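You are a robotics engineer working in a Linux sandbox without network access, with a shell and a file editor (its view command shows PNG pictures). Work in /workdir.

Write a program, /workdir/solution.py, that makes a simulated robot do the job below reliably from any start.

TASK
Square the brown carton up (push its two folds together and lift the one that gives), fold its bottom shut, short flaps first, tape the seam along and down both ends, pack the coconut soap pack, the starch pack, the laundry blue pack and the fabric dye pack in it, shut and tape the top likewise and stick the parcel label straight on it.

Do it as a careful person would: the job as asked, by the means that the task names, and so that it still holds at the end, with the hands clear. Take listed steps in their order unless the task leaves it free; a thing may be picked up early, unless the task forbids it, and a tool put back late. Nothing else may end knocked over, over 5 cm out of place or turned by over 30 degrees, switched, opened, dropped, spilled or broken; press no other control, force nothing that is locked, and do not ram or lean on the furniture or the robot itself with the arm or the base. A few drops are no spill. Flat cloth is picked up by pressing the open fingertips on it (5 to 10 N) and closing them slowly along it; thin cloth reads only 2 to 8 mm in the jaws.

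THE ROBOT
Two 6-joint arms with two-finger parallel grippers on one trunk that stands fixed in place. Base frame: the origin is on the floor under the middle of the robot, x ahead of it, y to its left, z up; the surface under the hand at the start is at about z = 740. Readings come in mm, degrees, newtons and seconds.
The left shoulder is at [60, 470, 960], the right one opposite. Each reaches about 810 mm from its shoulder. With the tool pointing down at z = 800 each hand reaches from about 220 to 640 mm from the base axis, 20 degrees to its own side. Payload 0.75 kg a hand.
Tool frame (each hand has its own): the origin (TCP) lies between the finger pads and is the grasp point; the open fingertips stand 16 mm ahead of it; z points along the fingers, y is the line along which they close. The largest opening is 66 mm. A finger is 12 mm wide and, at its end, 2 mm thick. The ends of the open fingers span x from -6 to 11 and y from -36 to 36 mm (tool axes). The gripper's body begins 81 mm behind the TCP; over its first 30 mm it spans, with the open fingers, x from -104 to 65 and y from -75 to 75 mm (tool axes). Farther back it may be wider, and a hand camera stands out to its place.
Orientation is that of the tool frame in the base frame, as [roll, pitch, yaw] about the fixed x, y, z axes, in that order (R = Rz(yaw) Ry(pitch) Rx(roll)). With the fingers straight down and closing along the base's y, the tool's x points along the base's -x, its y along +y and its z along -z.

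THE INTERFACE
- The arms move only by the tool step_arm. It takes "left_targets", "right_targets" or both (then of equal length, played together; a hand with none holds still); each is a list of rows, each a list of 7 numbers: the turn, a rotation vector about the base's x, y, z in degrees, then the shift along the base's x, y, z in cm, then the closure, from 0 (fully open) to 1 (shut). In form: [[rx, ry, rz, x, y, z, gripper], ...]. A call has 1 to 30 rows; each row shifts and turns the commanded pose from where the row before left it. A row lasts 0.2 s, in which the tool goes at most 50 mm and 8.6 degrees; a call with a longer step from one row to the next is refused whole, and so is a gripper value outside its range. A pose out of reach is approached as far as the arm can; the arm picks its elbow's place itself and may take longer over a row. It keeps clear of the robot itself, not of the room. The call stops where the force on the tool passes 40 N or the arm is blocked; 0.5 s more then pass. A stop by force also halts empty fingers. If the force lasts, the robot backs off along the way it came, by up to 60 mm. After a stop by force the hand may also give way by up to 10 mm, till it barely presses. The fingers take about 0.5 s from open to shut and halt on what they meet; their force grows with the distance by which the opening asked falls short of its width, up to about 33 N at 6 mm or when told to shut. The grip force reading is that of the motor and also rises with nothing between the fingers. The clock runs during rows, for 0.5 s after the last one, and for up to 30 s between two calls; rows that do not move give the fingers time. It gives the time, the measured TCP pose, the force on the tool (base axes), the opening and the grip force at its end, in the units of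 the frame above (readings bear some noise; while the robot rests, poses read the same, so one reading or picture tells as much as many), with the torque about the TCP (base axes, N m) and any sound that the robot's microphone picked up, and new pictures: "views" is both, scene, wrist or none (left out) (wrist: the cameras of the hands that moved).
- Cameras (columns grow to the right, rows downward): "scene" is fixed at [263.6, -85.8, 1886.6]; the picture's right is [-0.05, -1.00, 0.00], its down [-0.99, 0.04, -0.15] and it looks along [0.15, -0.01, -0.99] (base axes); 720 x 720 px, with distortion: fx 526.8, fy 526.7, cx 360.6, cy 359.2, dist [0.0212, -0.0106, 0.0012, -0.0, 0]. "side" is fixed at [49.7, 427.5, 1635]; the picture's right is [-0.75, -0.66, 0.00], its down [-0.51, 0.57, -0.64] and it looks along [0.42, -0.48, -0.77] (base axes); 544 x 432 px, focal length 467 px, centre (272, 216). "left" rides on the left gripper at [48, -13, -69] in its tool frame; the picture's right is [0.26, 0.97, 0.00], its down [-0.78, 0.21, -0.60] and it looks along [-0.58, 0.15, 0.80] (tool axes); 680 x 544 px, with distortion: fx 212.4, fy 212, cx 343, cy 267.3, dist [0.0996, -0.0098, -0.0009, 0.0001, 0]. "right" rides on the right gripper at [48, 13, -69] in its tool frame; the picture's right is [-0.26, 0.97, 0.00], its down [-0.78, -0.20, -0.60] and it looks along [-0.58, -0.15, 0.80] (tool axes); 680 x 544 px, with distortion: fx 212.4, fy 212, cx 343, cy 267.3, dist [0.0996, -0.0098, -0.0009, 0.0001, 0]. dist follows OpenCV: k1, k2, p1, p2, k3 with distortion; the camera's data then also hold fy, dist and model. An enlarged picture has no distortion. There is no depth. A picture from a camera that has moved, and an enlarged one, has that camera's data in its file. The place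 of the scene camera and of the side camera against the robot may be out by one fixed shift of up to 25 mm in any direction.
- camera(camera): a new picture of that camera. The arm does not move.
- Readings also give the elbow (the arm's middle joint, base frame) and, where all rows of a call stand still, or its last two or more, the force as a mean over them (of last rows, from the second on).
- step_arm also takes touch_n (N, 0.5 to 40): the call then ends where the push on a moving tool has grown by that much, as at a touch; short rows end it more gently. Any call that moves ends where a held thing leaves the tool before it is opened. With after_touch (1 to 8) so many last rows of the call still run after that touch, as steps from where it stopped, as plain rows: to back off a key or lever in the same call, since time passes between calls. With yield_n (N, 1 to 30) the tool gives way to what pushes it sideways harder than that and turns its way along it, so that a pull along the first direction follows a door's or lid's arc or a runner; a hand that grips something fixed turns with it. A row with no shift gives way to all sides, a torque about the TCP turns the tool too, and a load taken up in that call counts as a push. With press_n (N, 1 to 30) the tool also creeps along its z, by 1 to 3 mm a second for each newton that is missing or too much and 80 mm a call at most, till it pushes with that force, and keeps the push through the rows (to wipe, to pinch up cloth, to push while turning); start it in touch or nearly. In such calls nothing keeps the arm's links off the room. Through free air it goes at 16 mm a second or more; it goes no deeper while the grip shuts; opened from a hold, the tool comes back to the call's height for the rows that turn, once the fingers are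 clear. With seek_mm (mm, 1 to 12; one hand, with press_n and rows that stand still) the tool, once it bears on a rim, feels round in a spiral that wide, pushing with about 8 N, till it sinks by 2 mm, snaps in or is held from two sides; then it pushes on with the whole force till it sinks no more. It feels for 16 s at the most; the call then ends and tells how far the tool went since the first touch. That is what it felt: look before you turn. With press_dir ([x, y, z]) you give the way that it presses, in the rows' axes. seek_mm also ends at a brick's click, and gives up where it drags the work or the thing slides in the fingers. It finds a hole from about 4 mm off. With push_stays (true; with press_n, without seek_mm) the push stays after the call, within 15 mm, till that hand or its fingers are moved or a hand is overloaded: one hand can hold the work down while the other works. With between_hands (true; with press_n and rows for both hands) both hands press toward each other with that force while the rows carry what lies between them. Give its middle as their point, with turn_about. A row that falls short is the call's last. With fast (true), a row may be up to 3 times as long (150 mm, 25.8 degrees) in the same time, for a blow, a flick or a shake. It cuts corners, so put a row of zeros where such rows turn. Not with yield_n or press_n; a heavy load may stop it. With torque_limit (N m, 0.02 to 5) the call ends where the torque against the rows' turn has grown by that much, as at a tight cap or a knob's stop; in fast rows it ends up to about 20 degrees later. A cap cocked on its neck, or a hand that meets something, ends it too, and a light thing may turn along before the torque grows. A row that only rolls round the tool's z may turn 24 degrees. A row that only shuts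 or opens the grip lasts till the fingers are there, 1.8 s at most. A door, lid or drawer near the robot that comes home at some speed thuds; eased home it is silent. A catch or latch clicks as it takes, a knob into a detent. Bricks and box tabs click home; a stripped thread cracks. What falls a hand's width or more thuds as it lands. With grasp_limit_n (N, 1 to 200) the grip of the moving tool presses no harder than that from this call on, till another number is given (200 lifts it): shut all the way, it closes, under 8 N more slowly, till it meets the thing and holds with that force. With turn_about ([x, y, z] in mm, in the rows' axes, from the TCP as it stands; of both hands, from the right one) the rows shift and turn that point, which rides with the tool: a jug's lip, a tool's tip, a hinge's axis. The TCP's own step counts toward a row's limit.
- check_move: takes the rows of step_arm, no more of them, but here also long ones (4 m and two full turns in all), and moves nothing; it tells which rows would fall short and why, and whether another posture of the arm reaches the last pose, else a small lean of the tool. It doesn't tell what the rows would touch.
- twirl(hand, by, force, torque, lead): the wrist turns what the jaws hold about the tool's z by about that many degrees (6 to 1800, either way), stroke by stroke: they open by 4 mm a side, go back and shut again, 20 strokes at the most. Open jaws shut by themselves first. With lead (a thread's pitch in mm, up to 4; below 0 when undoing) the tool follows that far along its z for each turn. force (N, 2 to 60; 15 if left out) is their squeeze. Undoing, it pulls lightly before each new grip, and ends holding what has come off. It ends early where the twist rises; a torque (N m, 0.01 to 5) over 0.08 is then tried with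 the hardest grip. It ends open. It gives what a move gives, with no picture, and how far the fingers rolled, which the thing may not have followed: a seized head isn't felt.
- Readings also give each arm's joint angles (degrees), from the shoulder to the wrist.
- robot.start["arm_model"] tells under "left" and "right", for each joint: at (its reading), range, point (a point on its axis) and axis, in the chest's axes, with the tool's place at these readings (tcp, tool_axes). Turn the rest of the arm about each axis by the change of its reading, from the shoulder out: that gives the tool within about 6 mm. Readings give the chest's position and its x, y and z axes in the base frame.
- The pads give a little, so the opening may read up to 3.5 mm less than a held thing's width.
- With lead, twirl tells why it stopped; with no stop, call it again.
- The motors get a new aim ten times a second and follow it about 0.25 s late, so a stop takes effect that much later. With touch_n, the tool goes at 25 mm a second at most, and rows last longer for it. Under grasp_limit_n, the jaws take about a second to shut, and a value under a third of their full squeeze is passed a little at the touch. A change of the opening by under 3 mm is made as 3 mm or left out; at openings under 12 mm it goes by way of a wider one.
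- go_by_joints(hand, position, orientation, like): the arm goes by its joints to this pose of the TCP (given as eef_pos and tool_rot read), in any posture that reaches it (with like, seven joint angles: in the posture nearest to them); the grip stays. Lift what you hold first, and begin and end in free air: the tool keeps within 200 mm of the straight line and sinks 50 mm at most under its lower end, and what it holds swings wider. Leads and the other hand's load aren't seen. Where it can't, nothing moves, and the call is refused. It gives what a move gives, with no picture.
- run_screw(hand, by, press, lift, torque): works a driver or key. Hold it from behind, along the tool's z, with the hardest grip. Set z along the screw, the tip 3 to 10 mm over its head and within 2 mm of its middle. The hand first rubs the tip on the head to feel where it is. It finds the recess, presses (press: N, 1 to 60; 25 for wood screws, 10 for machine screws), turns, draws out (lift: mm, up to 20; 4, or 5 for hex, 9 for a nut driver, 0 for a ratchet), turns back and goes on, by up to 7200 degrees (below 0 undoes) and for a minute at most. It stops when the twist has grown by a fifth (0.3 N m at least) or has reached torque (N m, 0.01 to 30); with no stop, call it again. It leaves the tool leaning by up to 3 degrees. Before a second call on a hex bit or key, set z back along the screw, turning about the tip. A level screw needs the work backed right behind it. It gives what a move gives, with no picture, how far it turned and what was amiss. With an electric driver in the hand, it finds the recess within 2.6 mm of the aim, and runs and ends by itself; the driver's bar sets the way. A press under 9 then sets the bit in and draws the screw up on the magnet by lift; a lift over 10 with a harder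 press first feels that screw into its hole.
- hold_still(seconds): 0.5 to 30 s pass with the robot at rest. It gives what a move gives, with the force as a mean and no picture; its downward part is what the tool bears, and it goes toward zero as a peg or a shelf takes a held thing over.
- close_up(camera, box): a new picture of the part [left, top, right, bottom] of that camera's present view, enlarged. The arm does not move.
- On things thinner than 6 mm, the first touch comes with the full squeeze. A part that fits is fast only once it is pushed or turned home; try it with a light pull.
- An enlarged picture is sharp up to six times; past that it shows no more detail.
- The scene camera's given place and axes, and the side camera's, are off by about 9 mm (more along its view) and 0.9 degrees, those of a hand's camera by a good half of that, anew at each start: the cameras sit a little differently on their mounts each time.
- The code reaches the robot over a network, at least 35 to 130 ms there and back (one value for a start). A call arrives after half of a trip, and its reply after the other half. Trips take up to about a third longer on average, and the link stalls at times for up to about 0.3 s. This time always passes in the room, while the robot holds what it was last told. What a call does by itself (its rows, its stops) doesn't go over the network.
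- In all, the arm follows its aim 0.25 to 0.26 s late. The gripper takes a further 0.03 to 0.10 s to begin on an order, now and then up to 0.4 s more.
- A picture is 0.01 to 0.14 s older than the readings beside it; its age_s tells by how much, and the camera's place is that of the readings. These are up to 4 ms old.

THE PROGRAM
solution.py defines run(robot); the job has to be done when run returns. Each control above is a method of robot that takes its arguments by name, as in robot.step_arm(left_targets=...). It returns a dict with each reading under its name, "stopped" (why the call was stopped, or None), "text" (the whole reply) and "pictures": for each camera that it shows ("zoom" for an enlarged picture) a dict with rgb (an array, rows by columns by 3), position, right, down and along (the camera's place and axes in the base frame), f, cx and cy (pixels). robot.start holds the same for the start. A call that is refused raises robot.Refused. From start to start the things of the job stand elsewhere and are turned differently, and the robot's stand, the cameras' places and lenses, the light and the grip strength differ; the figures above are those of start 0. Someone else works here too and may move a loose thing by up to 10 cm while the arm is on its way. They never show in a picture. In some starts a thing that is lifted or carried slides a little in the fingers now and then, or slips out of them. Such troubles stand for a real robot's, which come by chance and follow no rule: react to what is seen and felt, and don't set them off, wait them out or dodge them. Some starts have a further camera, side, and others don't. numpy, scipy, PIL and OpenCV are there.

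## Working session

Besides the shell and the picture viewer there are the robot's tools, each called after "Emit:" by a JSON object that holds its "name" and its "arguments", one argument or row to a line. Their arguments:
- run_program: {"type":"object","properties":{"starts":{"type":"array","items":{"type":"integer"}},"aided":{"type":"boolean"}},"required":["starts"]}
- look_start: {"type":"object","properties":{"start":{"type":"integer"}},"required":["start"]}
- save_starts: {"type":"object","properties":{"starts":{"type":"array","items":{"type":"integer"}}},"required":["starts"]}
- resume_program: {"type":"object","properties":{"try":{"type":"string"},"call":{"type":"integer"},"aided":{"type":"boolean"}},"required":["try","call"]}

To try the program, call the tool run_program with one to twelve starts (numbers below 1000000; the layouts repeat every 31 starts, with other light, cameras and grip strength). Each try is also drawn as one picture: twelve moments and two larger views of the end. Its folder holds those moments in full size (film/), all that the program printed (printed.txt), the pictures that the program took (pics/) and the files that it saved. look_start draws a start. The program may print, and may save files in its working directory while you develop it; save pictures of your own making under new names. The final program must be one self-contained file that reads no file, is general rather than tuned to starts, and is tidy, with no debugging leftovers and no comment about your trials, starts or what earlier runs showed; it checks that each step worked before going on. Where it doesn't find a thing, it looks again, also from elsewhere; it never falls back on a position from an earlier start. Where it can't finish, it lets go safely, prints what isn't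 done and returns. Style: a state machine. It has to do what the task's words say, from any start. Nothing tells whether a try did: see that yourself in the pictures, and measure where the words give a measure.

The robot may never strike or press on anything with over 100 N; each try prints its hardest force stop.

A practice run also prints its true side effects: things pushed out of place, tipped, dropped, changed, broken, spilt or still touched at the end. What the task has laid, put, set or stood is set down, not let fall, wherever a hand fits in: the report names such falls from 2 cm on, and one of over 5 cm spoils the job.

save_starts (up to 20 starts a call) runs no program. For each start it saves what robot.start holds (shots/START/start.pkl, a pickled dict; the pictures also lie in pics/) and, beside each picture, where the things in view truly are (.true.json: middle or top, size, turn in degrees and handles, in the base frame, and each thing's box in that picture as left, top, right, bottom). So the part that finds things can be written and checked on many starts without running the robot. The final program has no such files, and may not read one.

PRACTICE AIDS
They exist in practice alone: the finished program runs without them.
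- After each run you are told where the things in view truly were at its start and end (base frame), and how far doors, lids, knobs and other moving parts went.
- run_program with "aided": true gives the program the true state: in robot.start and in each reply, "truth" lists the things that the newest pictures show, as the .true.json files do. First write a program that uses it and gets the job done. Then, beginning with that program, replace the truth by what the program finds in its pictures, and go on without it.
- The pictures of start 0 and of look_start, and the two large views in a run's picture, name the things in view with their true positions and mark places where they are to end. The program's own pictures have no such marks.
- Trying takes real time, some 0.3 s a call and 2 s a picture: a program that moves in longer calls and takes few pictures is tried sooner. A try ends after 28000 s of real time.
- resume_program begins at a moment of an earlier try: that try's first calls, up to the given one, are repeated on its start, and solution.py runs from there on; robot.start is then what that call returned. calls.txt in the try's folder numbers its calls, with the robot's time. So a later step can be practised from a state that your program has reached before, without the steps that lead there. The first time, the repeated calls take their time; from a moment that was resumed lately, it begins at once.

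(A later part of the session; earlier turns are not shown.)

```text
square: stopped in row 7 (right hand): the force on the tool passed its limit at 40 N (the readings are from after the stop); the commanded pose is now the measured one.
square: stopped in row 1 (right hand): the force on the tool passed its limit at 40 N (the readings are from after the stop); the commanded pose is now the measured one.
square: stopped in row 7 (right hand): the force on the tool passed its limit at 40 N (the readings are from after the stop); the commanded pose is now the measured one.
round_edge: the right arm can't go straight to [459. -27. 940.].
round_edge: the right arm can't go straight to [486. -40. 920.].
round_edge: the right arm can't go straight to [486. -40. 920.].
round_edge: the right arm can't go straight to [486. -40. 920.].
While letting go: the right arm can't go straight to [486. -40. 920.].

start 56: the program ran to its end; ended at 266 s after 145 calls; force stops 4, the hardest at 44 N; side effects: none; picture: runs/064_start56/film.png
truly, at the start (base frame, mm): brown carton middle [395.0, 128.0, 742.0], turned -65.0 degrees; coconut soap pack middle [601.0, 435.0, 762.0], turned -170.0 degrees; brown carton inside top [355.0, 109.0, 818.0], turned -65.0 degrees; starch pack middle [585.0, 521.0, 761.0], turned -170.0 degrees; laundry blue pack middle [475.0, 412.0, 759.0], turned -170.0 degrees; fabric dye pack middle [459.0, 499.0, 758.0], turned -170.0 degrees; parcel label middle [415.0, -413.0, 815.0], turned -104.0 degrees; brown carton back bottom flap middle [377.0, -46.0, 751.0], turned to 0.0 degrees (shut 90.0, open 0.0); brown carton front bottom flap middle [314.0, 90.0, 742.0], turned to 0.0 degrees (shut 90.0, open 0.0); brown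 carton left bottom flap middle [303.0, 124.0, 748.0], turned to 0.0 degrees (shut 90.0, open 0.0); brown carton back wall middle [458.0, -9.0, 751.0], turned to 178.0 degrees (shut 90.0, open 0.0); brown carton left wall middle [380.0, 159.0, 748.0], turned to 2.0 degrees (shut 90.0, open 0.0); blue tape gun middle [450.0, -186.0, 769.0], turned 0.0 degrees; brown carton back top flap middle [539.0, 29.0, 751.0], turned to 0.0 degrees (shut 90.0, open 0.0); brown carton left top flap middle [457.0, 195.0, 748.0], turned to 0.0 degrees (shut 90.0, open 0.0); brown carton front top flap middle [476.0, 165.0, 742.0], turned to 0.0 degrees (shut 90.0, open 0.0)
truly, at the end (base frame, mm): brown carton middle [394.0, 132.0, 742.0], turned -65.0 degrees; coconut soap pack middle [601.0, 435.0, 762.0], turned -170.0 degrees; brown carton inside top [353.0, 113.0, 818.0], turned -65.0 degrees; starch pack middle [585.0, 521.0, 761.0], turned -170.0 degrees; laundry blue pack middle [475.0, 412.0, 759.0], turned -170.0 degrees; fabric dye pack middle [459.0, 499.0, 758.0], turned -170.0 degrees; parcel label middle [415.0, -413.0, 815.0], turned -104.0 degrees; label feeder middle [440.0, -419.0, 777.0], turned -104.0 degrees; brown carton left top flap middle [455.0, 200.0, 748.0], turned to 0.0 degrees (shut 90.0, open 0.0); brown carton left wall middle [379.0, 164.0, 748.0], turned to 2.0 degrees (shut 90.0, open 0.0); brown carton front top flap middle [474.0, 170.0, 742.0], turned to 0.0 degrees (shut 90.0, open 0.0); blue tape gun middle [483.0, -166.0, 769.0], turned -5.0 degrees; brown carton left bottom flap middle [302.0, 127.0, 748.0], turned to 0.0 degrees (shut 90.0, open 0.0); brown carton front bottom flap middle [313.0, 94.0, 742.0], turned to 0.0 degrees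 (shut 90.0, open 0.0); goods tray middle [530.0, 467.0, 745.0], turned 100.0 degrees
truly, parts that move: brown carton back bottom flap turns from 90 (shut) to 0 (open) degrees: 0 at the start, 0 to 0 on the way, 0 at the end; brown carton front bottom flap turns from 90 (shut) to 0 (open) degrees: 0 at the start, 0 to 0 on the way, 0 at the end; brown carton left bottom flap turns from 90 (shut) to 0 (open) degrees: 0 at the start, 0 to 0 on the way, 0 at the end; brown carton back wall turns from 90 (shut) to 0 (open) degrees: 178 at the start, 178 to 178 on the way, 178 at the end; brown carton left wall turns from 90 (shut) to 0 (open) degrees: 2 at the start, 2 to 2 on the way, 2 at the end; brown carton back top flap turns from 90 (shut) to 0 (open) degrees: 0 at the start, 0 to 0 on the way, 0 at the end; brown carton left top flap turns from 90 (shut) to 0 (open) degrees: 0 at the start, 0 to 0 on the way, 0 at the end; brown carton front top flap turns from 90 (shut) to 0 (open) degrees: 0 at the start, 0 to 0 on the way, 0 at the end
square: stopped in row 3 (right hand): the force on the tool passed its limit at 40 N (the readings are from after the stop); the commanded pose is now the measured one.
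square: stopped in row 1 (right hand): the force on the tool passed its limit at 40 N (the readings are from after the stop); the commanded pose is now the measured one.
square: stopped in row 2 (right hand): the force on the tool passed its limit at 41 N (the readings are from after the stop); the commanded pose is now the measured one.
square: stopped in row 7 (right hand): the force on the tool passed its limit at 44 N (the readings are from after the stop); the commanded pose is now the measured one.

start 43: the program ran to its end; ended at 943 s after 456 calls; force stops 0; side effects: none; picture: runs/064_start43/film.png
truly, at the start (base frame, mm): brown carton middle [427.0, -72.0, 742.0], turned -73.0 degrees; coconut soap pack middle [553.0, 184.0, 762.0], turned 144.0 degrees; brown carton inside top [384.0, -85.0, 818.0], turned -73.0 degrees; starch pack middle [604.0, 255.0, 761.0], turned 144.0 degrees; laundry blue pack middle [449.0, 259.0, 759.0], turned 144.0 degrees; fabric dye pack middle [501.0, 330.0, 758.0], turned 144.0 degrees; parcel label middle [459.0, -578.0, 815.0], turned -97.0 degrees; orange t-shirt middle [404.0, 584.0, 776.0], its own corners (two of the hem, then the upper outer ends) [[325.0, 580.0, 745.0], [397.0, 588.0, 745.0], [453.0, 486.0, 745.0], [349.0, 661.0, 745.0]], the middle of its top edge [488.0, 561.0, 749.0], 20% lying open; white wash basket middle [401.0, 575.0, 780.0], turned -90.0 degrees; brown carton left bottom flap middle [336.0, -63.0, 748.0], turned to 0.0 degrees (shut 90.0, open 0.0); brown carton front bottom flap middle [342.0, -98.0, 742.0], turned to 0.0 degrees (shut 90.0, open 0.0); brown carton back bottom flap middle [385.0, -242.0, 751.0], turned to 0.0 degrees (shut 90.0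, open 0.0); brown carton left wall middle [417.0, -39.0, 748.0], turned to 2.0 degrees (shut 90.0, open 0.0); brown carton back wall middle [470.0, -216.0, 751.0], turned to 178.0 degrees (shut 90.0, open 0.0); brown carton left top flap middle [498.0, -14.0, 748.0], turned to 0.0 degrees (shut 90.0, open 0.0); brown carton front top flap middle [512.0, -47.0, 742.0], turned to 0.0 degrees (shut 90.0, open 0.0)
truly, at the end (base frame, mm): brown carton middle [340.0, -87.0, 792.0], turned 151.0 degrees; coconut soap pack middle [410.0, -80.0, 765.0], turned 153.0 degrees; brown carton inside top [377.0, -20.0, 748.0], turned 151.0 degrees; starch pack middle [442.0, -17.0, 764.0], turned 152.0 degrees; laundry blue pack middle [324.0, -27.0, 762.0], turned 149.0 degrees; fabric dye pack middle [355.0, 31.0, 761.0], turned 152.0 degrees; parcel label middle [388.0, 13.0, 845.0], turned -118.0 degrees; blue tape gun middle [443.0, -409.0, 769.0], turned -1.0 degrees; label feeder middle [485.0, -581.0, 777.0], turned -97.0 degrees; brown carton front top flap middle [358.0, -54.0, 843.0], turned to 90.3 degrees (shut 90.0, open 0.0); brown carton back top flap middle [397.0, 13.0, 843.0], turned to 90.3 degrees (shut 90.0, open 0.0); brown carton right top flap middle [313.0, 15.0, 839.0], turned to 90.1 degrees (shut 90.0, open 0.0); brown carton left top flap middle [442.0, -56.0, 839.0], turned to 90.0 degrees (shut 90.0, open 0.0); brown carton back wall middle [415.0, 47.0, 792.0], turned to 89.7 degrees (shut 90.0, open 0.0); goods tray middle [527.0, 257.0, 745.0], turned 54.0 degrees; brown carton left wall middle [475.0, -75.0, 792.0], turned to 90.3 degrees (shut 90.0, open 0.0)
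truly, parts that move: brown carton left bottom flap turns from 90 (shut) to 0 (open) degrees: 0 at the start, 0 to 163.8 on the way, 89.7 at the end; brown carton front bottom flap turns from 90 (shut) to 0 (open) degrees: 0 at the start, -1.5 to 90.7 on the way, 90 at the end; brown carton back bottom flap turns from 90 (shut) to 0 (open) degrees: 0 at the start, -6.9 to 90.8 on the way, 90 at the end; brown carton left wall turns from 90 (shut) to 0 (open) degrees: 2 at the start, 2 to 135 on the way, 90.3 at the end; brown carton back wall turns from 90 (shut) to 0 (open) degrees: 178 at the start, 45 to 178 on the way, 89.7 at the end; brown carton left top flap turns from 90 (shut) to 0 (open) degrees: 0 at the start, 0 to 136.7 on the way, 90 at the end; brown carton front top flap turns from 90 (shut) to 0 (open) degrees: 0 at the start, -59 to 90.6 on the way, 90.3 at the end; brown carton back top flap turns from 90 (shut) to 0 (open) degrees: 0 at the start, -73.4 to 90.7 on the way, 90.3 at the end

start 44: the program ran to its end; ended at 935 s after 466 calls; force stops 0; side effects: none; picture: runs/064_start44/film.png
truly, at the start (base frame, mm): brown carton middle [423.0, 9.0, 742.0], turned -109.0 degrees; coconut soap pack middle [547.0, 224.0, 762.0], turned -179.0 degrees; brown carton inside top [381.0, 24.0, 818.0], turned -109.0 degrees; starch pack middle [546.0, 312.0, 761.0], turned -179.0 degrees; laundry blue pack middle [419.0, 221.0, 759.0], turned -179.0 degrees; fabric dye pack middle [418.0, 309.0, 758.0], turned -179.0 degrees; parcel label middle [391.0, -489.0, 815.0], turned -90.0 degrees; goods tray middle [483.0, 266.0, 745.0], turned 91.0 degrees; brown carton left bottom flap middle [354.0, 70.0, 748.0],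 turned to 0.0 degrees (shut 90.0, open 0.0); brown carton left wall middle [434.0, 42.0, 748.0], turned to 2.0 degrees (shut 90.0, open 0.0); brown carton front bottom flap middle [339.0, 39.0, 742.0], turned to 0.0 degrees (shut 90.0, open 0.0); brown carton back bottom flap middle [290.0, -103.0, 751.0], turned to 0.0 degrees (shut 90.0, open 0.0); brown carton left top flap middle [515.0, 14.0, 748.0], turned to 0.0 degrees (shut 90.0, open 0.0); brown carton back wall middle [373.0, -132.0, 751.0], turned to 178.0 degrees (shut 90.0, open 0.0); brown carton front top flap middle [507.0, -20.0, 742.0], turned to 0.0 degrees (shut 90.0, open 0.0); brown carton back top flap middle [457.0, -162.0, 751.0], turned to 0.0 degrees (shut 90.0, open 0.0)
truly, at the end (base frame, mm): brown carton middle [329.0, -81.0, 792.0], turned 153.0 degrees; coconut soap pack middle [396.0, -69.0, 765.0], turned 157.0 degrees; starch pack middle [429.0, -9.0, 764.0], turned 156.0 degrees; laundry blue pack middle [311.0, -19.0, 762.0], turned 154.0 degrees; fabric dye pack middle [338.0, 41.0, 761.0], turned 153.0 degrees; parcel label middle [373.0, 13.0, 845.0], turned -116.0 degrees; label feeder middle [417.0, -489.0, 777.0], turned -90.0 degrees; blue tape gun middle [465.0, -341.0, 769.0], turned -2.0 degrees; brown carton front top flap middle [347.0, -47.0, 843.0], turned to 90.2 degrees (shut 90.0, open 0.0); brown carton back top flap middle [384.0, 21.0, 843.0], turned to 90.3 degrees (shut 90.0, open 0.0); brown carton right top flap middle [300.0, 21.0, 839.0], turned to 90.0 degrees (shut 90.0, open 0.0); goods tray middle [483.0, 266.0, 745.0], turned 91.0 degrees; brown carton left top flap middle [431.0, -46.0, 839.0], turned to 90.0 degrees (shut 90.0, open 0.0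); brown carton back wall middle [401.0, 55.0, 792.0], turned to 89.6 degrees (shut 90.0, open 0.0); brown carton left wall middle [464.0, -64.0, 792.0], turned to 90.4 degrees (shut 90.0, open 0.0); brown carton right wall middle [266.0, 39.0, 792.0], turned to 90.4 degrees (shut 90.0, open 0.0)
truly, parts that move: brown carton left bottom flap turns from 90 (shut) to 0 (open) degrees: 0 at the start, 0 to 162.3 on the way, 89.7 at the end; brown carton left wall turns from 90 (shut) to 0 (open) degrees: 2 at the start, 2 to 135 on the way, 90.4 at the end; brown carton front bottom flap turns from 90 (shut) to 0 (open) degrees: 0 at the start, -1.5 to 90.7 on the way, 90 at the end; brown carton back bottom flap turns from 90 (shut) to 0 (open) degrees: 0 at the start, -7.5 to 90.9 on the way, 90 at the end; brown carton left top flap turns from 90 (shut) to 0 (open) degrees: 0 at the start, 0 to 136.8 on the way, 90 at the end; brown carton back wall turns from 90 (shut) to 0 (open) degrees: 178 at the start, 45 to 178 on the way, 89.6 at the end; brown carton front top flap turns from 90 (shut) to 0 (open) degrees: 0 at the start, -66.3 to 90.6 on the way, 90.2 at the end; brown carton back top flap turns from 90 (shut) to 0 (open) degrees: 0 at the start, -71.9 to 90.6 on the way, 90.3 at the end

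start 47: the program ran to its end; ended at 898 s after 465 calls; force stops 0; side effects: none; picture: runs/064_start47/film.png
truly, at the start (base frame, mm): brown carton middle [407.0, -42.0, 742.0], turned -92.0 degrees; coconut soap pack middle [549.0, 207.0, 762.0], turned 127.0 degrees; brown carton inside top [362.0, -40.0, 818.0], turned -92.0 degrees; starch pack middle [619.0, 260.0, 761.0], turned 127.0 degrees; laundry blue pack middle [472.0, 309.0, 759.0], turned 127.0 degrees; fabric dye pack middle [542.0, 362.0, 758.0], turned 127.0 degrees; parcel label middle [371.0, -566.0, 815.0], turned -100.0 degrees; brown carton back bottom flap middle [313.0, -188.0, 751.0], turned to 0.0 degrees (shut 90.0, open 0.0); brown carton back wall middle [401.0, -191.0, 751.0], turned to 178.0 degrees (shut 90.0, open 0.0); brown carton front bottom flap middle [318.0, -38.0, 742.0], turned to 0.0 degrees (shut 90.0, open 0.0); brown carton left bottom flap middle [323.0, -3.0, 748.0], turned to 0.0 degrees (shut 90.0, open 0.0); brown carton left wall middle [408.0, -6.0, 748.0], turned to 2.0 degrees (shut 90.0, open 0.0); brown carton back top flap middle [490.0, -195.0, 751.0], turned to 0.0 degrees (shut 90.0, open 0.0); goods tray middle [545.0, 285.0, 745.0], turned 37.0 degrees; brown carton front top flap middle [495.0, -45.0, 742.0], turned to 0.0 degrees (shut 90.0, open 0.0); brown carton left top flap middle [493.0, -9.0, 748.0], turned to 0.0 degrees (shut 90.0, open 0.0)
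truly, at the end (base frame, mm): brown carton middle [343.0, -92.0, 792.0], turned 150.0 degrees; coconut soap pack middle [412.0, -89.0, 765.0], turned 156.0 degrees; brown carton inside top [382.0, -26.0, 748.0], turned 150.0 degrees; starch pack middle [447.0, -25.0, 764.0], turned 151.0 degrees; laundry blue pack middle [325.0, -31.0, 762.0], turned 148.0 degrees; fabric dye pack middle [357.0, 25.0, 761.0], turned 150.0 degrees; parcel label middle [402.0, -3.0, 845.0], turned 60.0 degrees; brown carton front top flap middle [363.0, -59.0, 843.0], turned to 90.3 degrees (shut 90.0, open 0.0); brown carton right top flap middle [319.0, 11.0, 839.0], turned to 90.4 degrees (shut 90.0, open 0.0); brown carton back top flap middle [403.0, 7.0, 843.0], turned to 90.3 degrees (shut 90.0, open 0.0); brown carton left top flap middle [446.0, -63.0, 839.0], turned to 90.2 degrees (shut 90.0, open 0.0); brown carton right wall middle [286.0, 31.0, 792.0], turned to 90.3 degrees (shut 90.0, open 0.0); blue tape gun middle [446.0, -418.0, 769.0], turned -11.0 degrees; brown carton back wall middle [422.0, 40.0, 792.0], turned to 89.7 degrees (shut 90.0, open 0.0)
truly, parts that move: brown carton back bottom flap turns from 90 (shut) to 0 (open) degrees: 0 at the start, -7.4 to 91 on the way, 90 at the end; brown carton back wall turns from 90 (shut) to 0 (open) degrees: 178 at the start, 45 to 178 on the way, 89.7 at the end; brown carton front bottom flap turns from 90 (shut) to 0 (open) degrees: 0 at the start, -1.5 to 90.9 on the way, 90 at the end; brown carton left bottom flap turns from 90 (shut) to 0 (open) degrees: 0 at the start, 0 to 165.1 on the way, 89.7 at the end; brown carton left wall turns from 90 (shut) to 0 (open) degrees: 2 at the start, 2 to 135 on the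 way, 90.3 at the end; brown carton back top flap turns from 90 (shut) to 0 (open) degrees: 0 at the start, -78 to 90.7 on the way, 90.3 at the end; brown carton front top flap turns from 90 (shut) to 0 (open) degrees: 0 at the start, -66.9 to 90.8 on the way, 90.3 at the end; brown carton left top flap turns from 90 (shut) to 0 (open) degrees: 0 at the start, 0 to 136.8 on the way, 90.2 at the end

start 49: the program ran to its end; ended at 1052 s after 535 calls; force stops 2, the hardest at 40 N; side effects: none; picture: runs/064_start49/film.png
truly, at the start (base frame, mm): coconut soap pack middle [669.0, 437.0, 762.0], turned -105.0 degrees; brown carton inside top [422.0, 70.0, 818.0], turned -87.0 degrees; starch pack middle [584.0, 459.0, 761.0], turned -105.0 degrees; laundry blue pack middle [637.0, 313.0, 759.0], turned -105.0 degrees; fabric dye pack middle [552.0, 335.0, 758.0], turned -105.0 degrees; parcel label middle [532.0, -427.0, 815.0], turned -95.0 degrees; orange t-shirt middle [454.0, 734.0, 776.0], its own corners (two of the hem, then the upper outer ends) [[375.0, 730.0, 745.0], [447.0, 738.0, 745.0], [503.0, 636.0, 745.0], [399.0, 811.0, 745.0]], the middle of its top edge [538.0, 711.0, 749.0], 20% lying open; white wash basket middle [451.0, 725.0, 780.0], turned -90.0 degrees; brown carton back bottom flap middle [385.0, -82.0, 751.0], turned to 0.0 degrees (shut 90.0, open 0.0); brown carton front bottom flap middle [378.0, 68.0, 742.0], turned to 0.0 degrees (shut 90.0, open 0.0); brown carton left bottom flap middle [380.0, 103.0, 748.0], turned to 0.0 degrees (shut 90.0, open 0.0); brown carton back wall middle [474.0, -78.0, 751.0], turned to 178.0 degrees (shut 90.0, open 0.0); brown carton left wall middle [465.0,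 107.0, 748.0], turned to 2.0 degrees (shut 90.0, open 0.0); brown carton back top flap middle [563.0, -74.0, 751.0], turned to 0.0 degrees (shut 90.0, open 0.0); blue tape gun middle [473.0, -254.0, 769.0], turned 1.0 degrees; brown carton front top flap middle [555.0, 76.0, 742.0], turned to 0.0 degrees (shut 90.0, open 0.0)
truly, at the end (base frame, mm): brown carton middle [339.0, -82.0, 792.0], turned 149.0 degrees; coconut soap pack middle [409.0, -80.0, 765.0], turned 155.0 degrees; brown carton inside top [379.0, -16.0, 748.0], turned 149.0 degrees; starch pack middle [443.0, -15.0, 764.0], turned 152.0 degrees; laundry blue pack middle [324.0, -18.0, 762.0], turned 149.0 degrees; fabric dye pack middle [358.0, 38.0, 761.0], turned 150.0 degrees; parcel label middle [393.0, 7.0, 845.0], turned -121.0 degrees; label feeder middle [558.0, -429.0, 777.0], turned -95.0 degrees; blue tape gun middle [478.0, -253.0, 769.0], turned 0.0 degrees; brown carton back top flap middle [400.0, 17.0, 843.0], turned to 90.3 degrees (shut 90.0, open 0.0); brown carton front top flap middle [359.0, -49.0, 843.0], turned to 90.3 degrees (shut 90.0, open 0.0); brown carton right top flap middle [316.0, 21.0, 839.0], turned to 90.0 degrees (shut 90.0, open 0.0); brown carton left top flap middle [443.0, -54.0, 839.0], turned to 90.0 degrees (shut 90.0, open 0.0); brown carton back wall middle [419.0, 49.0, 792.0], turned to 89.5 degrees (shut 90.0, open 0.0); brown carton right wall middle [283.0, 41.0, 792.0], turned to 90.5 degrees (shut 90.0, open 0.0); brown carton left wall middle [475.0, -73.0, 792.0], turned to 90.5 degrees (shut 90.0, open 0.0)
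truly, parts that move: brown carton back bottom flap turns from 90 (shut) to 0 (open) degrees: 0 at the start, -7.3 to 90.8 on the way, 90 at the end; brown carton front bottom flap turns from 90 (shut) to 0 (open) degrees: 0 at the start, -1.5 to 90.6 on the way, 90 at the end; brown carton left bottom flap turns from 90 (shut) to 0 (open) degrees: 0 at the start, 0 to 163.4 on the way, 89.7 at the end; brown carton back wall turns from 90 (shut) to 0 (open) degrees: 178 at the start, 45.3 to 178 on the way, 89.5 at the end; brown carton left wall turns from 90 (shut) to 0 (open) degrees: 2 at the start, 2 to 134.7 on the way, 90.5 at the end; brown carton back top flap turns from 90 (shut) to 0 (open) degrees: 0 at the start, -77.2 to 90.6 on the way, 90.3 at the end; brown carton front top flap turns from 90 (shut) to 0 (open) degrees: 0 at the start, -64.1 to 90.5 on the way, 90.3 at the end; brown carton left top flap turns from 90 (shut) to 0 (open) degrees: 0 at the start, 0 to 136.7 on the way, 90 at the end
square: stopped in row 7 (right hand): the force on the tool passed its limit at 40 N (the readings are from after the stop); the commanded pose is now the measured one.
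square: stopped in row 7 (right hand): the force on the tool passed its limit at 40 N (the readings are from after the stop); the commanded pose is now the measured one.
fetch_pack: the laundry blue pack is not in the fingers.

start 50: the program ran to its end; ended at 1309 s after 642 calls; force stops 0; side effects: none; picture: runs/064_start50/film.png
truly, at the start (base frame, mm): brown carton middle [427.0, -65.0, 742.0], turned -98.0 degrees; coconut soap pack middle [559.0, 328.0, 762.0], turned -69.0 degrees; brown carton inside top [382.0, -59.0, 818.0], turned -98.0 degrees; starch pack middle [477.0, 296.0, 761.0], turned -69.0 degrees; laundry blue pack middle [605.0, 208.0, 759.0], turned -69.0 degrees; fabric dye pack middle [523.0, 176.0, 758.0], turned -69.0 degrees; parcel label middle [484.0, -558.0, 815.0], turned -89.0 degrees; brown carton front bottom flap middle [339.0, -52.0, 742.0], turned to 0.0 degrees (shut 90.0, open 0.0); brown carton back bottom flap middle [317.0, -200.0, 751.0], turned to 0.0 degrees (shut 90.0, open 0.0); brown carton left bottom flap middle [348.0, -18.0, 748.0], turned to 0.0 degrees (shut 90.0, open 0.0); brown carton back wall middle [405.0, -213.0, 751.0], turned to 178.0 degrees (shut 90.0, open 0.0); brown carton left wall middle [432.0, -30.0, 748.0], turned to 2.0 degrees (shut 90.0, open 0.0); brown carton right bottom flap middle [316.0, -236.0, 744.0], turned to -0.0 degrees (shut 90.0, open 0.0); brown carton right wall middle [400.0, -248.0, 744.0], turned to 2.0 degrees (shut 90.0, open 0.0); brown carton front top flap middle [514.0, -78.0, 742.0], turned to 0.0 degrees (shut 90.0, open 0.0); brown carton back top flap middle [493.0, -226.0, 751.0], turned to 0.0 degrees (shut 90.0, open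 0.0)
truly, at the end (base frame, mm): brown carton middle [347.0, -101.0, 792.0], turned 151.0 degrees; coconut soap pack middle [416.0, -92.0, 765.0], turned -26.0 degrees; brown carton inside top [384.0, -34.0, 748.0], turned 151.0 degrees; starch pack middle [444.0, -27.0, 764.0], turned -28.0 degrees; laundry blue pack middle [331.0, -40.0, 762.0], turned 153.0 degrees; fabric dye pack middle [359.0, 20.0, 761.0], turned -29.0 degrees; parcel label middle [484.0, -558.0, 815.0], turned -89.0 degrees; blue tape gun middle [440.0, -412.0, 769.0], turned -7.0 degrees; label feeder middle [510.0, -558.0, 777.0], turned -89.0 degrees; brown carton front top flap middle [365.0, -67.0, 843.0], turned to 90.3 degrees (shut 90.0, open 0.0); brown carton left top flap middle [449.0, -69.0, 839.0], turned to 90.8 degrees (shut 90.0, open 0.0); brown carton back top flap middle [404.0, 0.0, 843.0], turned to 90.4 degrees (shut 90.0, open 0.0); brown carton right top flap middle [320.0, 1.0, 838.0], turned to 91.0 degrees (shut 90.0, open 0.0); brown carton left wall middle [483.0, -88.0, 792.0], turned to 90.4 degrees (shut 90.0, open 0.0); goods tray middle [541.0, 252.0, 745.0], turned -159.0 degrees; brown carton back wall middle [422.0, 33.0, 792.0], turned to 89.6 degrees (shut 90.0, open 0.0)
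truly, parts that move: brown carton front bottom flap turns from 90 (shut) to 0 (open) degrees: 0 at the start, -1.5 to 90.7 on the way, 90.1 at the end; brown carton back bottom flap turns from 90 (shut) to 0 (open) degrees: 0 at the start, -7.1 to 90.8 on the way, 90.1 at the end; brown carton left bottom flap turns from 90 (shut) to 0 (open) degrees: 0 at the start, 0 to 163.9 on the way, 89.7 at the end; brown carton back wall turns from 90 (shut) to 0 (open) degrees: 178 at the start, 45 to 178 on the way, 89.6 at the end; brown carton left wall turns from 90 (shut) to 0 (open) degrees: 2 at the start, 2 to 135 on the way, 90.4 at the end; brown carton right bottom flap turns from 90 (shut) to 0 (open) degrees: -0 at the start, -0 to 163.7 on the way, 89.7 at the end; brown carton right wall turns from 90 (shut) to 0 (open) degrees: 2 at the start, 2 to 135 on the way, 90.4 at the end; brown carton front top flap turns from 90 (shut) to 0 (open) degrees: 0 at the start, -65.7 to 90.6 on the way, 90.3 at the end
fetch_pack: stopped in row 6 (left hand): the held thing left the tool; the commanded pose is now the measured one.
clear_seam: the tape was not laid and cut in one piece.
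clear_seam: the tape was not laid and cut in one piece.
clear_seam: the tape was not laid and cut in one piece.
clear_seam: the tape was not laid and cut in one piece.

start 52: the program ran to its end; ended at 954 s after 461 calls; force stops 0; side effects: none; picture: runs/064_start52/film.png
truly, at the start (base frame, mm): brown carton middle [418.0, -16.0, 742.0], turned -96.0 degrees; coconut soap pack middle [416.0, 207.0, 762.0], turned 127.0 degrees; brown carton inside top [374.0, -11.0, 818.0], turned -96.0 degrees; starch pack middle [486.0, 260.0, 761.0], turned 127.0 degrees; laundry blue pack middle [339.0, 310.0, 759.0], turned 127.0 degrees; fabric dye pack middle [410.0, 362.0, 758.0], turned 127.0 degrees; parcel label middle [396.0, -535.0, 815.0], turned -100.0 degrees; brown carton back bottom flap middle [314.0, -156.0, 751.0], turned to 0.0 degrees (shut 90.0, open 0.0); brown carton back wall middle [402.0, -165.0, 751.0], turned to 178.0 degrees (shut 90.0, open 0.0); brown carton front bottom flap middle [330.0, -7.0, 742.0], turned to 0.0 degrees (shut 90.0, open 0.0); brown carton left bottom flap middle [338.0, 28.0, 748.0], turned to 0.0 degrees (shut 90.0, open 0.0); goods tray middle [413.0, 285.0, 745.0], turned 37.0 degrees; brown carton back top flap middle [491.0, -175.0, 751.0], turned to 0.0 degrees (shut 90.0, open 0.0); brown carton left wall middle [422.0, 19.0, 748.0], turned to 2.0 degrees (shut 90.0, open 0.0); brown carton front top flap middle [507.0, -26.0, 742.0], turned to 0.0 degrees (shut 90.0, open 0.0); brown carton left top flap middle [507.0, 10.0, 748.0], turned to 0.0 degrees (shut 90.0, open 0.0)
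truly, at the end (base frame, mm): brown carton middle [337.0, -87.0, 792.0], turned 148.0 degrees; coconut soap pack middle [405.0, -85.0, 765.0], turned 153.0 degrees; brown carton inside top [377.0, -21.0, 748.0], turned 148.0 degrees; starch pack middle [442.0, -21.0, 764.0], turned 150.0 degrees; laundry blue pack middle [326.0, -24.0, 762.0], turned 148.0 degrees; fabric dye pack middle [356.0, 31.0, 761.0], turned 148.0 degrees; parcel label middle [400.0, -2.0, 845.0], turned 58.0 degrees; blue tape gun middle [464.0, -347.0, 769.0], turned -4.0 degrees; label feeder middle [422.0, -539.0, 777.0], turned -100.0 degrees; goods tray middle [413.0, 285.0, 745.0], turned 37.0 degrees; brown carton front top flap middle [357.0, -54.0, 843.0], turned to 90.3 degrees (shut 90.0, open 0.0); brown carton left top flap middle [441.0, -60.0, 839.0], turned to 90.0 degrees (shut 90.0, open 0.0); brown carton right top flap middle [315.0, 17.0, 839.0], turned to 90.0 degrees (shut 90.0, open 0.0); brown carton back top flap middle [399.0, 11.0, 843.0], turned to 90.3 degrees (shut 90.0, open 0.0); brown carton left wall middle [473.0, -80.0, 792.0], turned to 90.3 degrees (shut 90.0, open 0.0); brown carton back wall middle [419.0, 44.0, 792.0], turned to 89.7 degrees (shut 90.0, open 0.0)
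truly, parts that move: brown carton back bottom flap turns from 90 (shut) to 0 (open) degrees: 0 at the start, -7 to 90.9 on the way, 90 at the end; brown carton back wall turns from 90 (shut) to 0 (open) degrees: 178 at the start, 45 to 178 on the way, 89.7 at the end; brown carton front bottom flap turns from 90 (shut) to 0 (open) degrees: 0 at the start, -1.5 to 90.8 on the way, 90 at the end; brown carton left bottom flap turns from 90 (shut) to 0 (open) degrees: 0 at the start, 0 to 162.9 on the way, 89.7 at the end; brown carton back top flap turns from 90 (shut) to 0 (open) degrees: 0 at the start, -79.3 to 90.9 on the way, 90.3 at the end; brown carton left wall turns from 90 (shut) to 0 (open) degrees: 2 at the start, 2 to 135 on the way, 90.3 at the end; brown carton front top flap turns from 90 (shut) to 0 (open) degrees: 0 at the start, -65.1 to 90.9 on the way, 90.3 at the end; brown carton left top flap turns from 90 (shut) to 0 (open) degrees: 0 at the start, 0 to 136.8 on the way, 90 at the end

start 53: the program ran to its end; ended at 924 s after 460 calls; force stops 0; side effects: none; picture: runs/064_start53/film.png
truly, at the start (base frame, mm): brown carton middle [395.0, 77.0, 742.0], turned -95.0 degrees; coconut soap pack middle [444.0, 336.0, 762.0], turned 103.0 degrees; brown carton inside top [350.0, 81.0, 818.0], turned -95.0 degrees; starch pack middle [529.0, 357.0, 761.0], turned 103.0 degrees; laundry blue pack middle [414.0, 461.0, 759.0], turned 103.0 degrees; fabric dye pack middle [500.0, 481.0, 758.0], turned 103.0 degrees; parcel label middle [354.0, -454.0, 815.0], turned -69.0 degrees; brown carton back wall middle [382.0, -72.0, 751.0], turned to 178.0 degrees (shut 90.0, open 0.0); brown carton back bottom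 flap middle [293.0, -65.0, 751.0], turned to 0.0 degrees (shut 90.0, open 0.0); brown carton back top flap middle [470.0, -80.0, 751.0], turned to 0.0 degrees (shut 90.0, open 0.0); brown carton front bottom flap middle [306.0, 85.0, 742.0], turned to 0.0 degrees (shut 90.0, open 0.0); brown carton left wall middle [398.0, 112.0, 748.0], turned to 2.0 degrees (shut 90.0, open 0.0); brown carton left bottom flap middle [313.0, 119.0, 748.0], turned to 0.0 degrees (shut 90.0, open 0.0); brown carton front top flap middle [483.0, 69.0, 742.0], turned to 0.0 degrees (shut 90.0, open 0.0); brown carton left top flap middle [482.0, 104.0, 748.0], turned to 0.0 degrees (shut 90.0, open 0.0); goods tray middle [472.0, 409.0, 745.0], turned 13.0 degrees
truly, at the end (base frame, mm): brown carton middle [334.0, -91.0, 792.0], turned 151.0 degrees; coconut soap pack middle [405.0, -83.0, 765.0], turned 153.0 degrees; brown carton inside top [371.0, -24.0, 748.0], turned 151.0 degrees; starch pack middle [433.0, -21.0, 764.0], turned 154.0 degrees; laundry blue pack middle [316.0, -29.0, 762.0], turned 153.0 degrees; fabric dye pack middle [350.0, 27.0, 761.0], turned 152.0 degrees; parcel label middle [385.0, 2.0, 845.0], turned -119.0 degrees; label feeder middle [378.0, -445.0, 777.0], turned -69.0 degrees; blue tape gun middle [471.0, -274.0, 769.0], turned -2.0 degrees; brown carton front top flap middle [352.0, -58.0, 843.0], turned to 90.3 degrees (shut 90.0, open 0.0); brown carton back top flap middle [391.0, 9.0, 843.0], turned to 90.3 degrees (shut 90.0, open 0.0); brown carton right top flap middle [307.0, 11.0, 839.0], turned to 90.0 degrees (shut 90.0, open 0.0); brown carton left top flap middle [436.0, -60.0, 839.0], turned to 90.0 degrees (shut 90.0, open 0.0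); goods tray middle [472.0, 409.0, 745.0], turned 13.0 degrees; brown carton back wall middle [410.0, 42.0, 792.0], turned to 89.6 degrees (shut 90.0, open 0.0); brown carton left wall middle [469.0, -79.0, 792.0], turned to 90.4 degrees (shut 90.0, open 0.0)
truly, parts that move: brown carton back wall turns from 90 (shut) to 0 (open) degrees: 178 at the start, 45 to 178 on the way, 89.6 at the end; brown carton back bottom flap turns from 90 (shut) to 0 (open) degrees: 0 at the start, -7.8 to 90.8 on the way, 90 at the end; brown carton back top flap turns from 90 (shut) to 0 (open) degrees: 0 at the start, -75.8 to 90.6 on the way, 90.3 at the end; brown carton front bottom flap turns from 90 (shut) to 0 (open) degrees: 0 at the start, -1.5 to 90.7 on the way, 90 at the end; brown carton left wall turns from 90 (shut) to 0 (open) degrees: 2 at the start, 2 to 135 on the way, 90.4 at the end; brown carton left bottom flap turns from 90 (shut) to 0 (open) degrees: 0 at the start, 0 to 161.8 on the way, 89.7 at the end; brown carton front top flap turns from 90 (shut) to 0 (open) degrees: 0 at the start, -64.5 to 90.6 on the way, 90.3 at the end; brown carton left top flap turns from 90 (shut) to 0 (open) degrees: 0 at the start, 0 to 136.8 on the way, 90 at the end

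start 57: the program ran to its end; ended at 1613 s after 809 calls; force stops 3, the hardest at 42 N; side effects: none; picture: runs/064_start57/film.png
truly, at the start (base frame, mm): brown carton middle [446.0, -10.0, 742.0], turned -90.0 degrees; coconut soap pack middle [421.0, 349.0, 762.0], turned -62.0 degrees; brown carton inside top [401.0, -10.0, 818.0], turned -90.0 degrees; starch pack middle [344.0, 308.0, 761.0], turned -62.0 degrees; laundry blue pack middle [481.0, 236.0, 759.0], turned -62.0 degrees; fabric dye pack middle [404.0, 195.0, 758.0], turned -62.0 degrees; parcel label middle [401.0, -514.0, 815.0], turned -98.0 degrees; brown carton back bottom flap middle [357.0, -160.0, 751.0], turned to 0.0 degrees (shut 90.0, open 0.0); brown carton front bottom flap middle [357.0, -10.0, 742.0], turned to 0.0 degrees (shut 90.0, open 0.0); brown carton left bottom flap middle [361.0, 25.0, 748.0], turned to 0.0 degrees (shut 90.0, open 0.0); goods tray middle [413.0, 272.0, 745.0], turned -152.0 degrees; brown carton back wall middle [446.0, -160.0, 751.0], turned to 178.0 degrees (shut 90.0, open 0.0); brown carton left wall middle [446.0, 25.0, 748.0], turned to 2.0 degrees (shut 90.0, open 0.0); brown carton left top flap middle [531.0, 25.0, 748.0], turned to 0.0 degrees (shut 90.0, open 0.0); brown carton back top flap middle [535.0, -160.0, 751.0], turned to 0.0 degrees (shut 90.0, open 0.0); brown carton front top flap middle [535.0, -10.0, 742.0], turned to 0.0 degrees (shut 90.0, open 0.0)
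truly, at the end (base frame, mm): brown carton middle [333.0, -80.0, 792.0], turned 150.0 degrees; coconut soap pack middle [399.0, -78.0, 765.0], turned -25.0 degrees; brown carton inside top [372.0, -14.0, 748.0], turned 150.0 degrees; starch pack middle [433.0, -11.0, 764.0], turned -28.0 degrees; laundry blue pack middle [315.0, -16.0, 762.0], turned -31.0 degrees; fabric dye pack middle [350.0, 38.0, 761.0], turned 149.0 degrees; parcel label middle [384.0, 12.0, 845.0], turned -121.0 degrees; blue tape gun middle [445.0, -348.0, 769.0], turned 4.0 degrees; label feeder middle [427.0, -518.0, 777.0], turned -98.0 degrees; goods tray middle [413.0, 272.0, 745.0], turned -152.0 degrees; brown carton front top flap middle [353.0, -47.0, 843.0], turned to 90.2 degrees (shut 90.0, open 0.0); brown carton back top flap middle [393.0, 19.0, 843.0], turned to 90.3 degrees (shut 90.0, open 0.0); brown carton right top flap middle [309.0, 23.0, 839.0], turned to 90.0 degrees (shut 90.0, open 0.0); brown carton left top flap middle [436.0, -51.0, 839.0], turned to 90.0 degrees (shut 90.0, open 0.0); brown carton back wall middle [412.0, 52.0, 792.0], turned to 89.6 degrees (shut 90.0, open 0.0); brown carton right wall middle [276.0, 43.0, 792.0], turned to 90.4 degrees (shut 90.0, open 0.0)
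truly, parts that move: brown carton back bottom flap turns from 90 (shut) to 0 (open) degrees: 0 at the start, -6.7 to 91 on the way, 90 at the end; brown carton front bottom flap turns from 90 (shut) to 0 (open) degrees: 0 at the start, -1.5 to 90.8 on the way, 90 at the end; brown carton left bottom flap turns from 90 (shut) to 0 (open) degrees: 0 at the start, 0 to 164.3 on the way, 89.7 at the end; brown carton back wall turns from 90 (shut) to 0 (open) degrees: 178 at the start, 45 to 178 on the way, 89.6 at the end; brown carton left wall turns from 90 (shut) to 0 (open) degrees: 2 at the start, 2 to 135 on the way, 90.4 at the end; brown carton left top flap turns from 90 (shut) to 0 (open) degrees: 0 at the start, 0 to 136.8 on the way, 90 at the end; brown carton back top flap turns from 90 (shut) to 0 (open) degrees: 0 at the start, -75.6 to 90.7 on the way, 90.3 at the end; brown carton front top flap turns from 90 (shut) to 0 (open) degrees: 0 at the start, -65.1 to 90.7 on the way, 90.2 at the end
square: stopped in row 7 (right hand): the force on the tool passed its limit at 42 N (the readings are from after the stop); the commanded pose is now the measured one.
square: stopped in row 7 (right hand): the force on the tool passed its limit at 40 N (the readings are from after the stop); the commanded pose is now the measured one.
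square: stopped in row 7 (right hand): the force on the tool passed its limit at 41 N (the readings are from after the stop); the commanded pose is now the measured one.
clear_seam: the tape was not laid and cut in one piece.
clear_seam: the tape was not laid and cut in one piece.
clear_seam: the tape was not laid and cut in one piece.
clear_seam: the tape was not laid and cut in one piece.
```

```bash
cd /workdir && ls && wc -l src/*.py && cp -r src src_064 && ls runs | tail -15
```

```text
dev
dev_bak1
last.sh
mk.py
mont.py
pics
runs
shots
show.sh
solution.py
src
src_056
src_061
src_bak1
start0
v
  419 src/a_motion.py
  216 src/b_vision.py
  238 src/c_eyes.py
  968 src/d_job.py
   21 src/e_machine.py
 1862 total
061_start9
062_start17
063_start17
064_start40
064_start43
064_start44
064_start45
064_start47
064_start49
064_start50
064_start51
064_start52
064_start53
064_start56
064_start57
```

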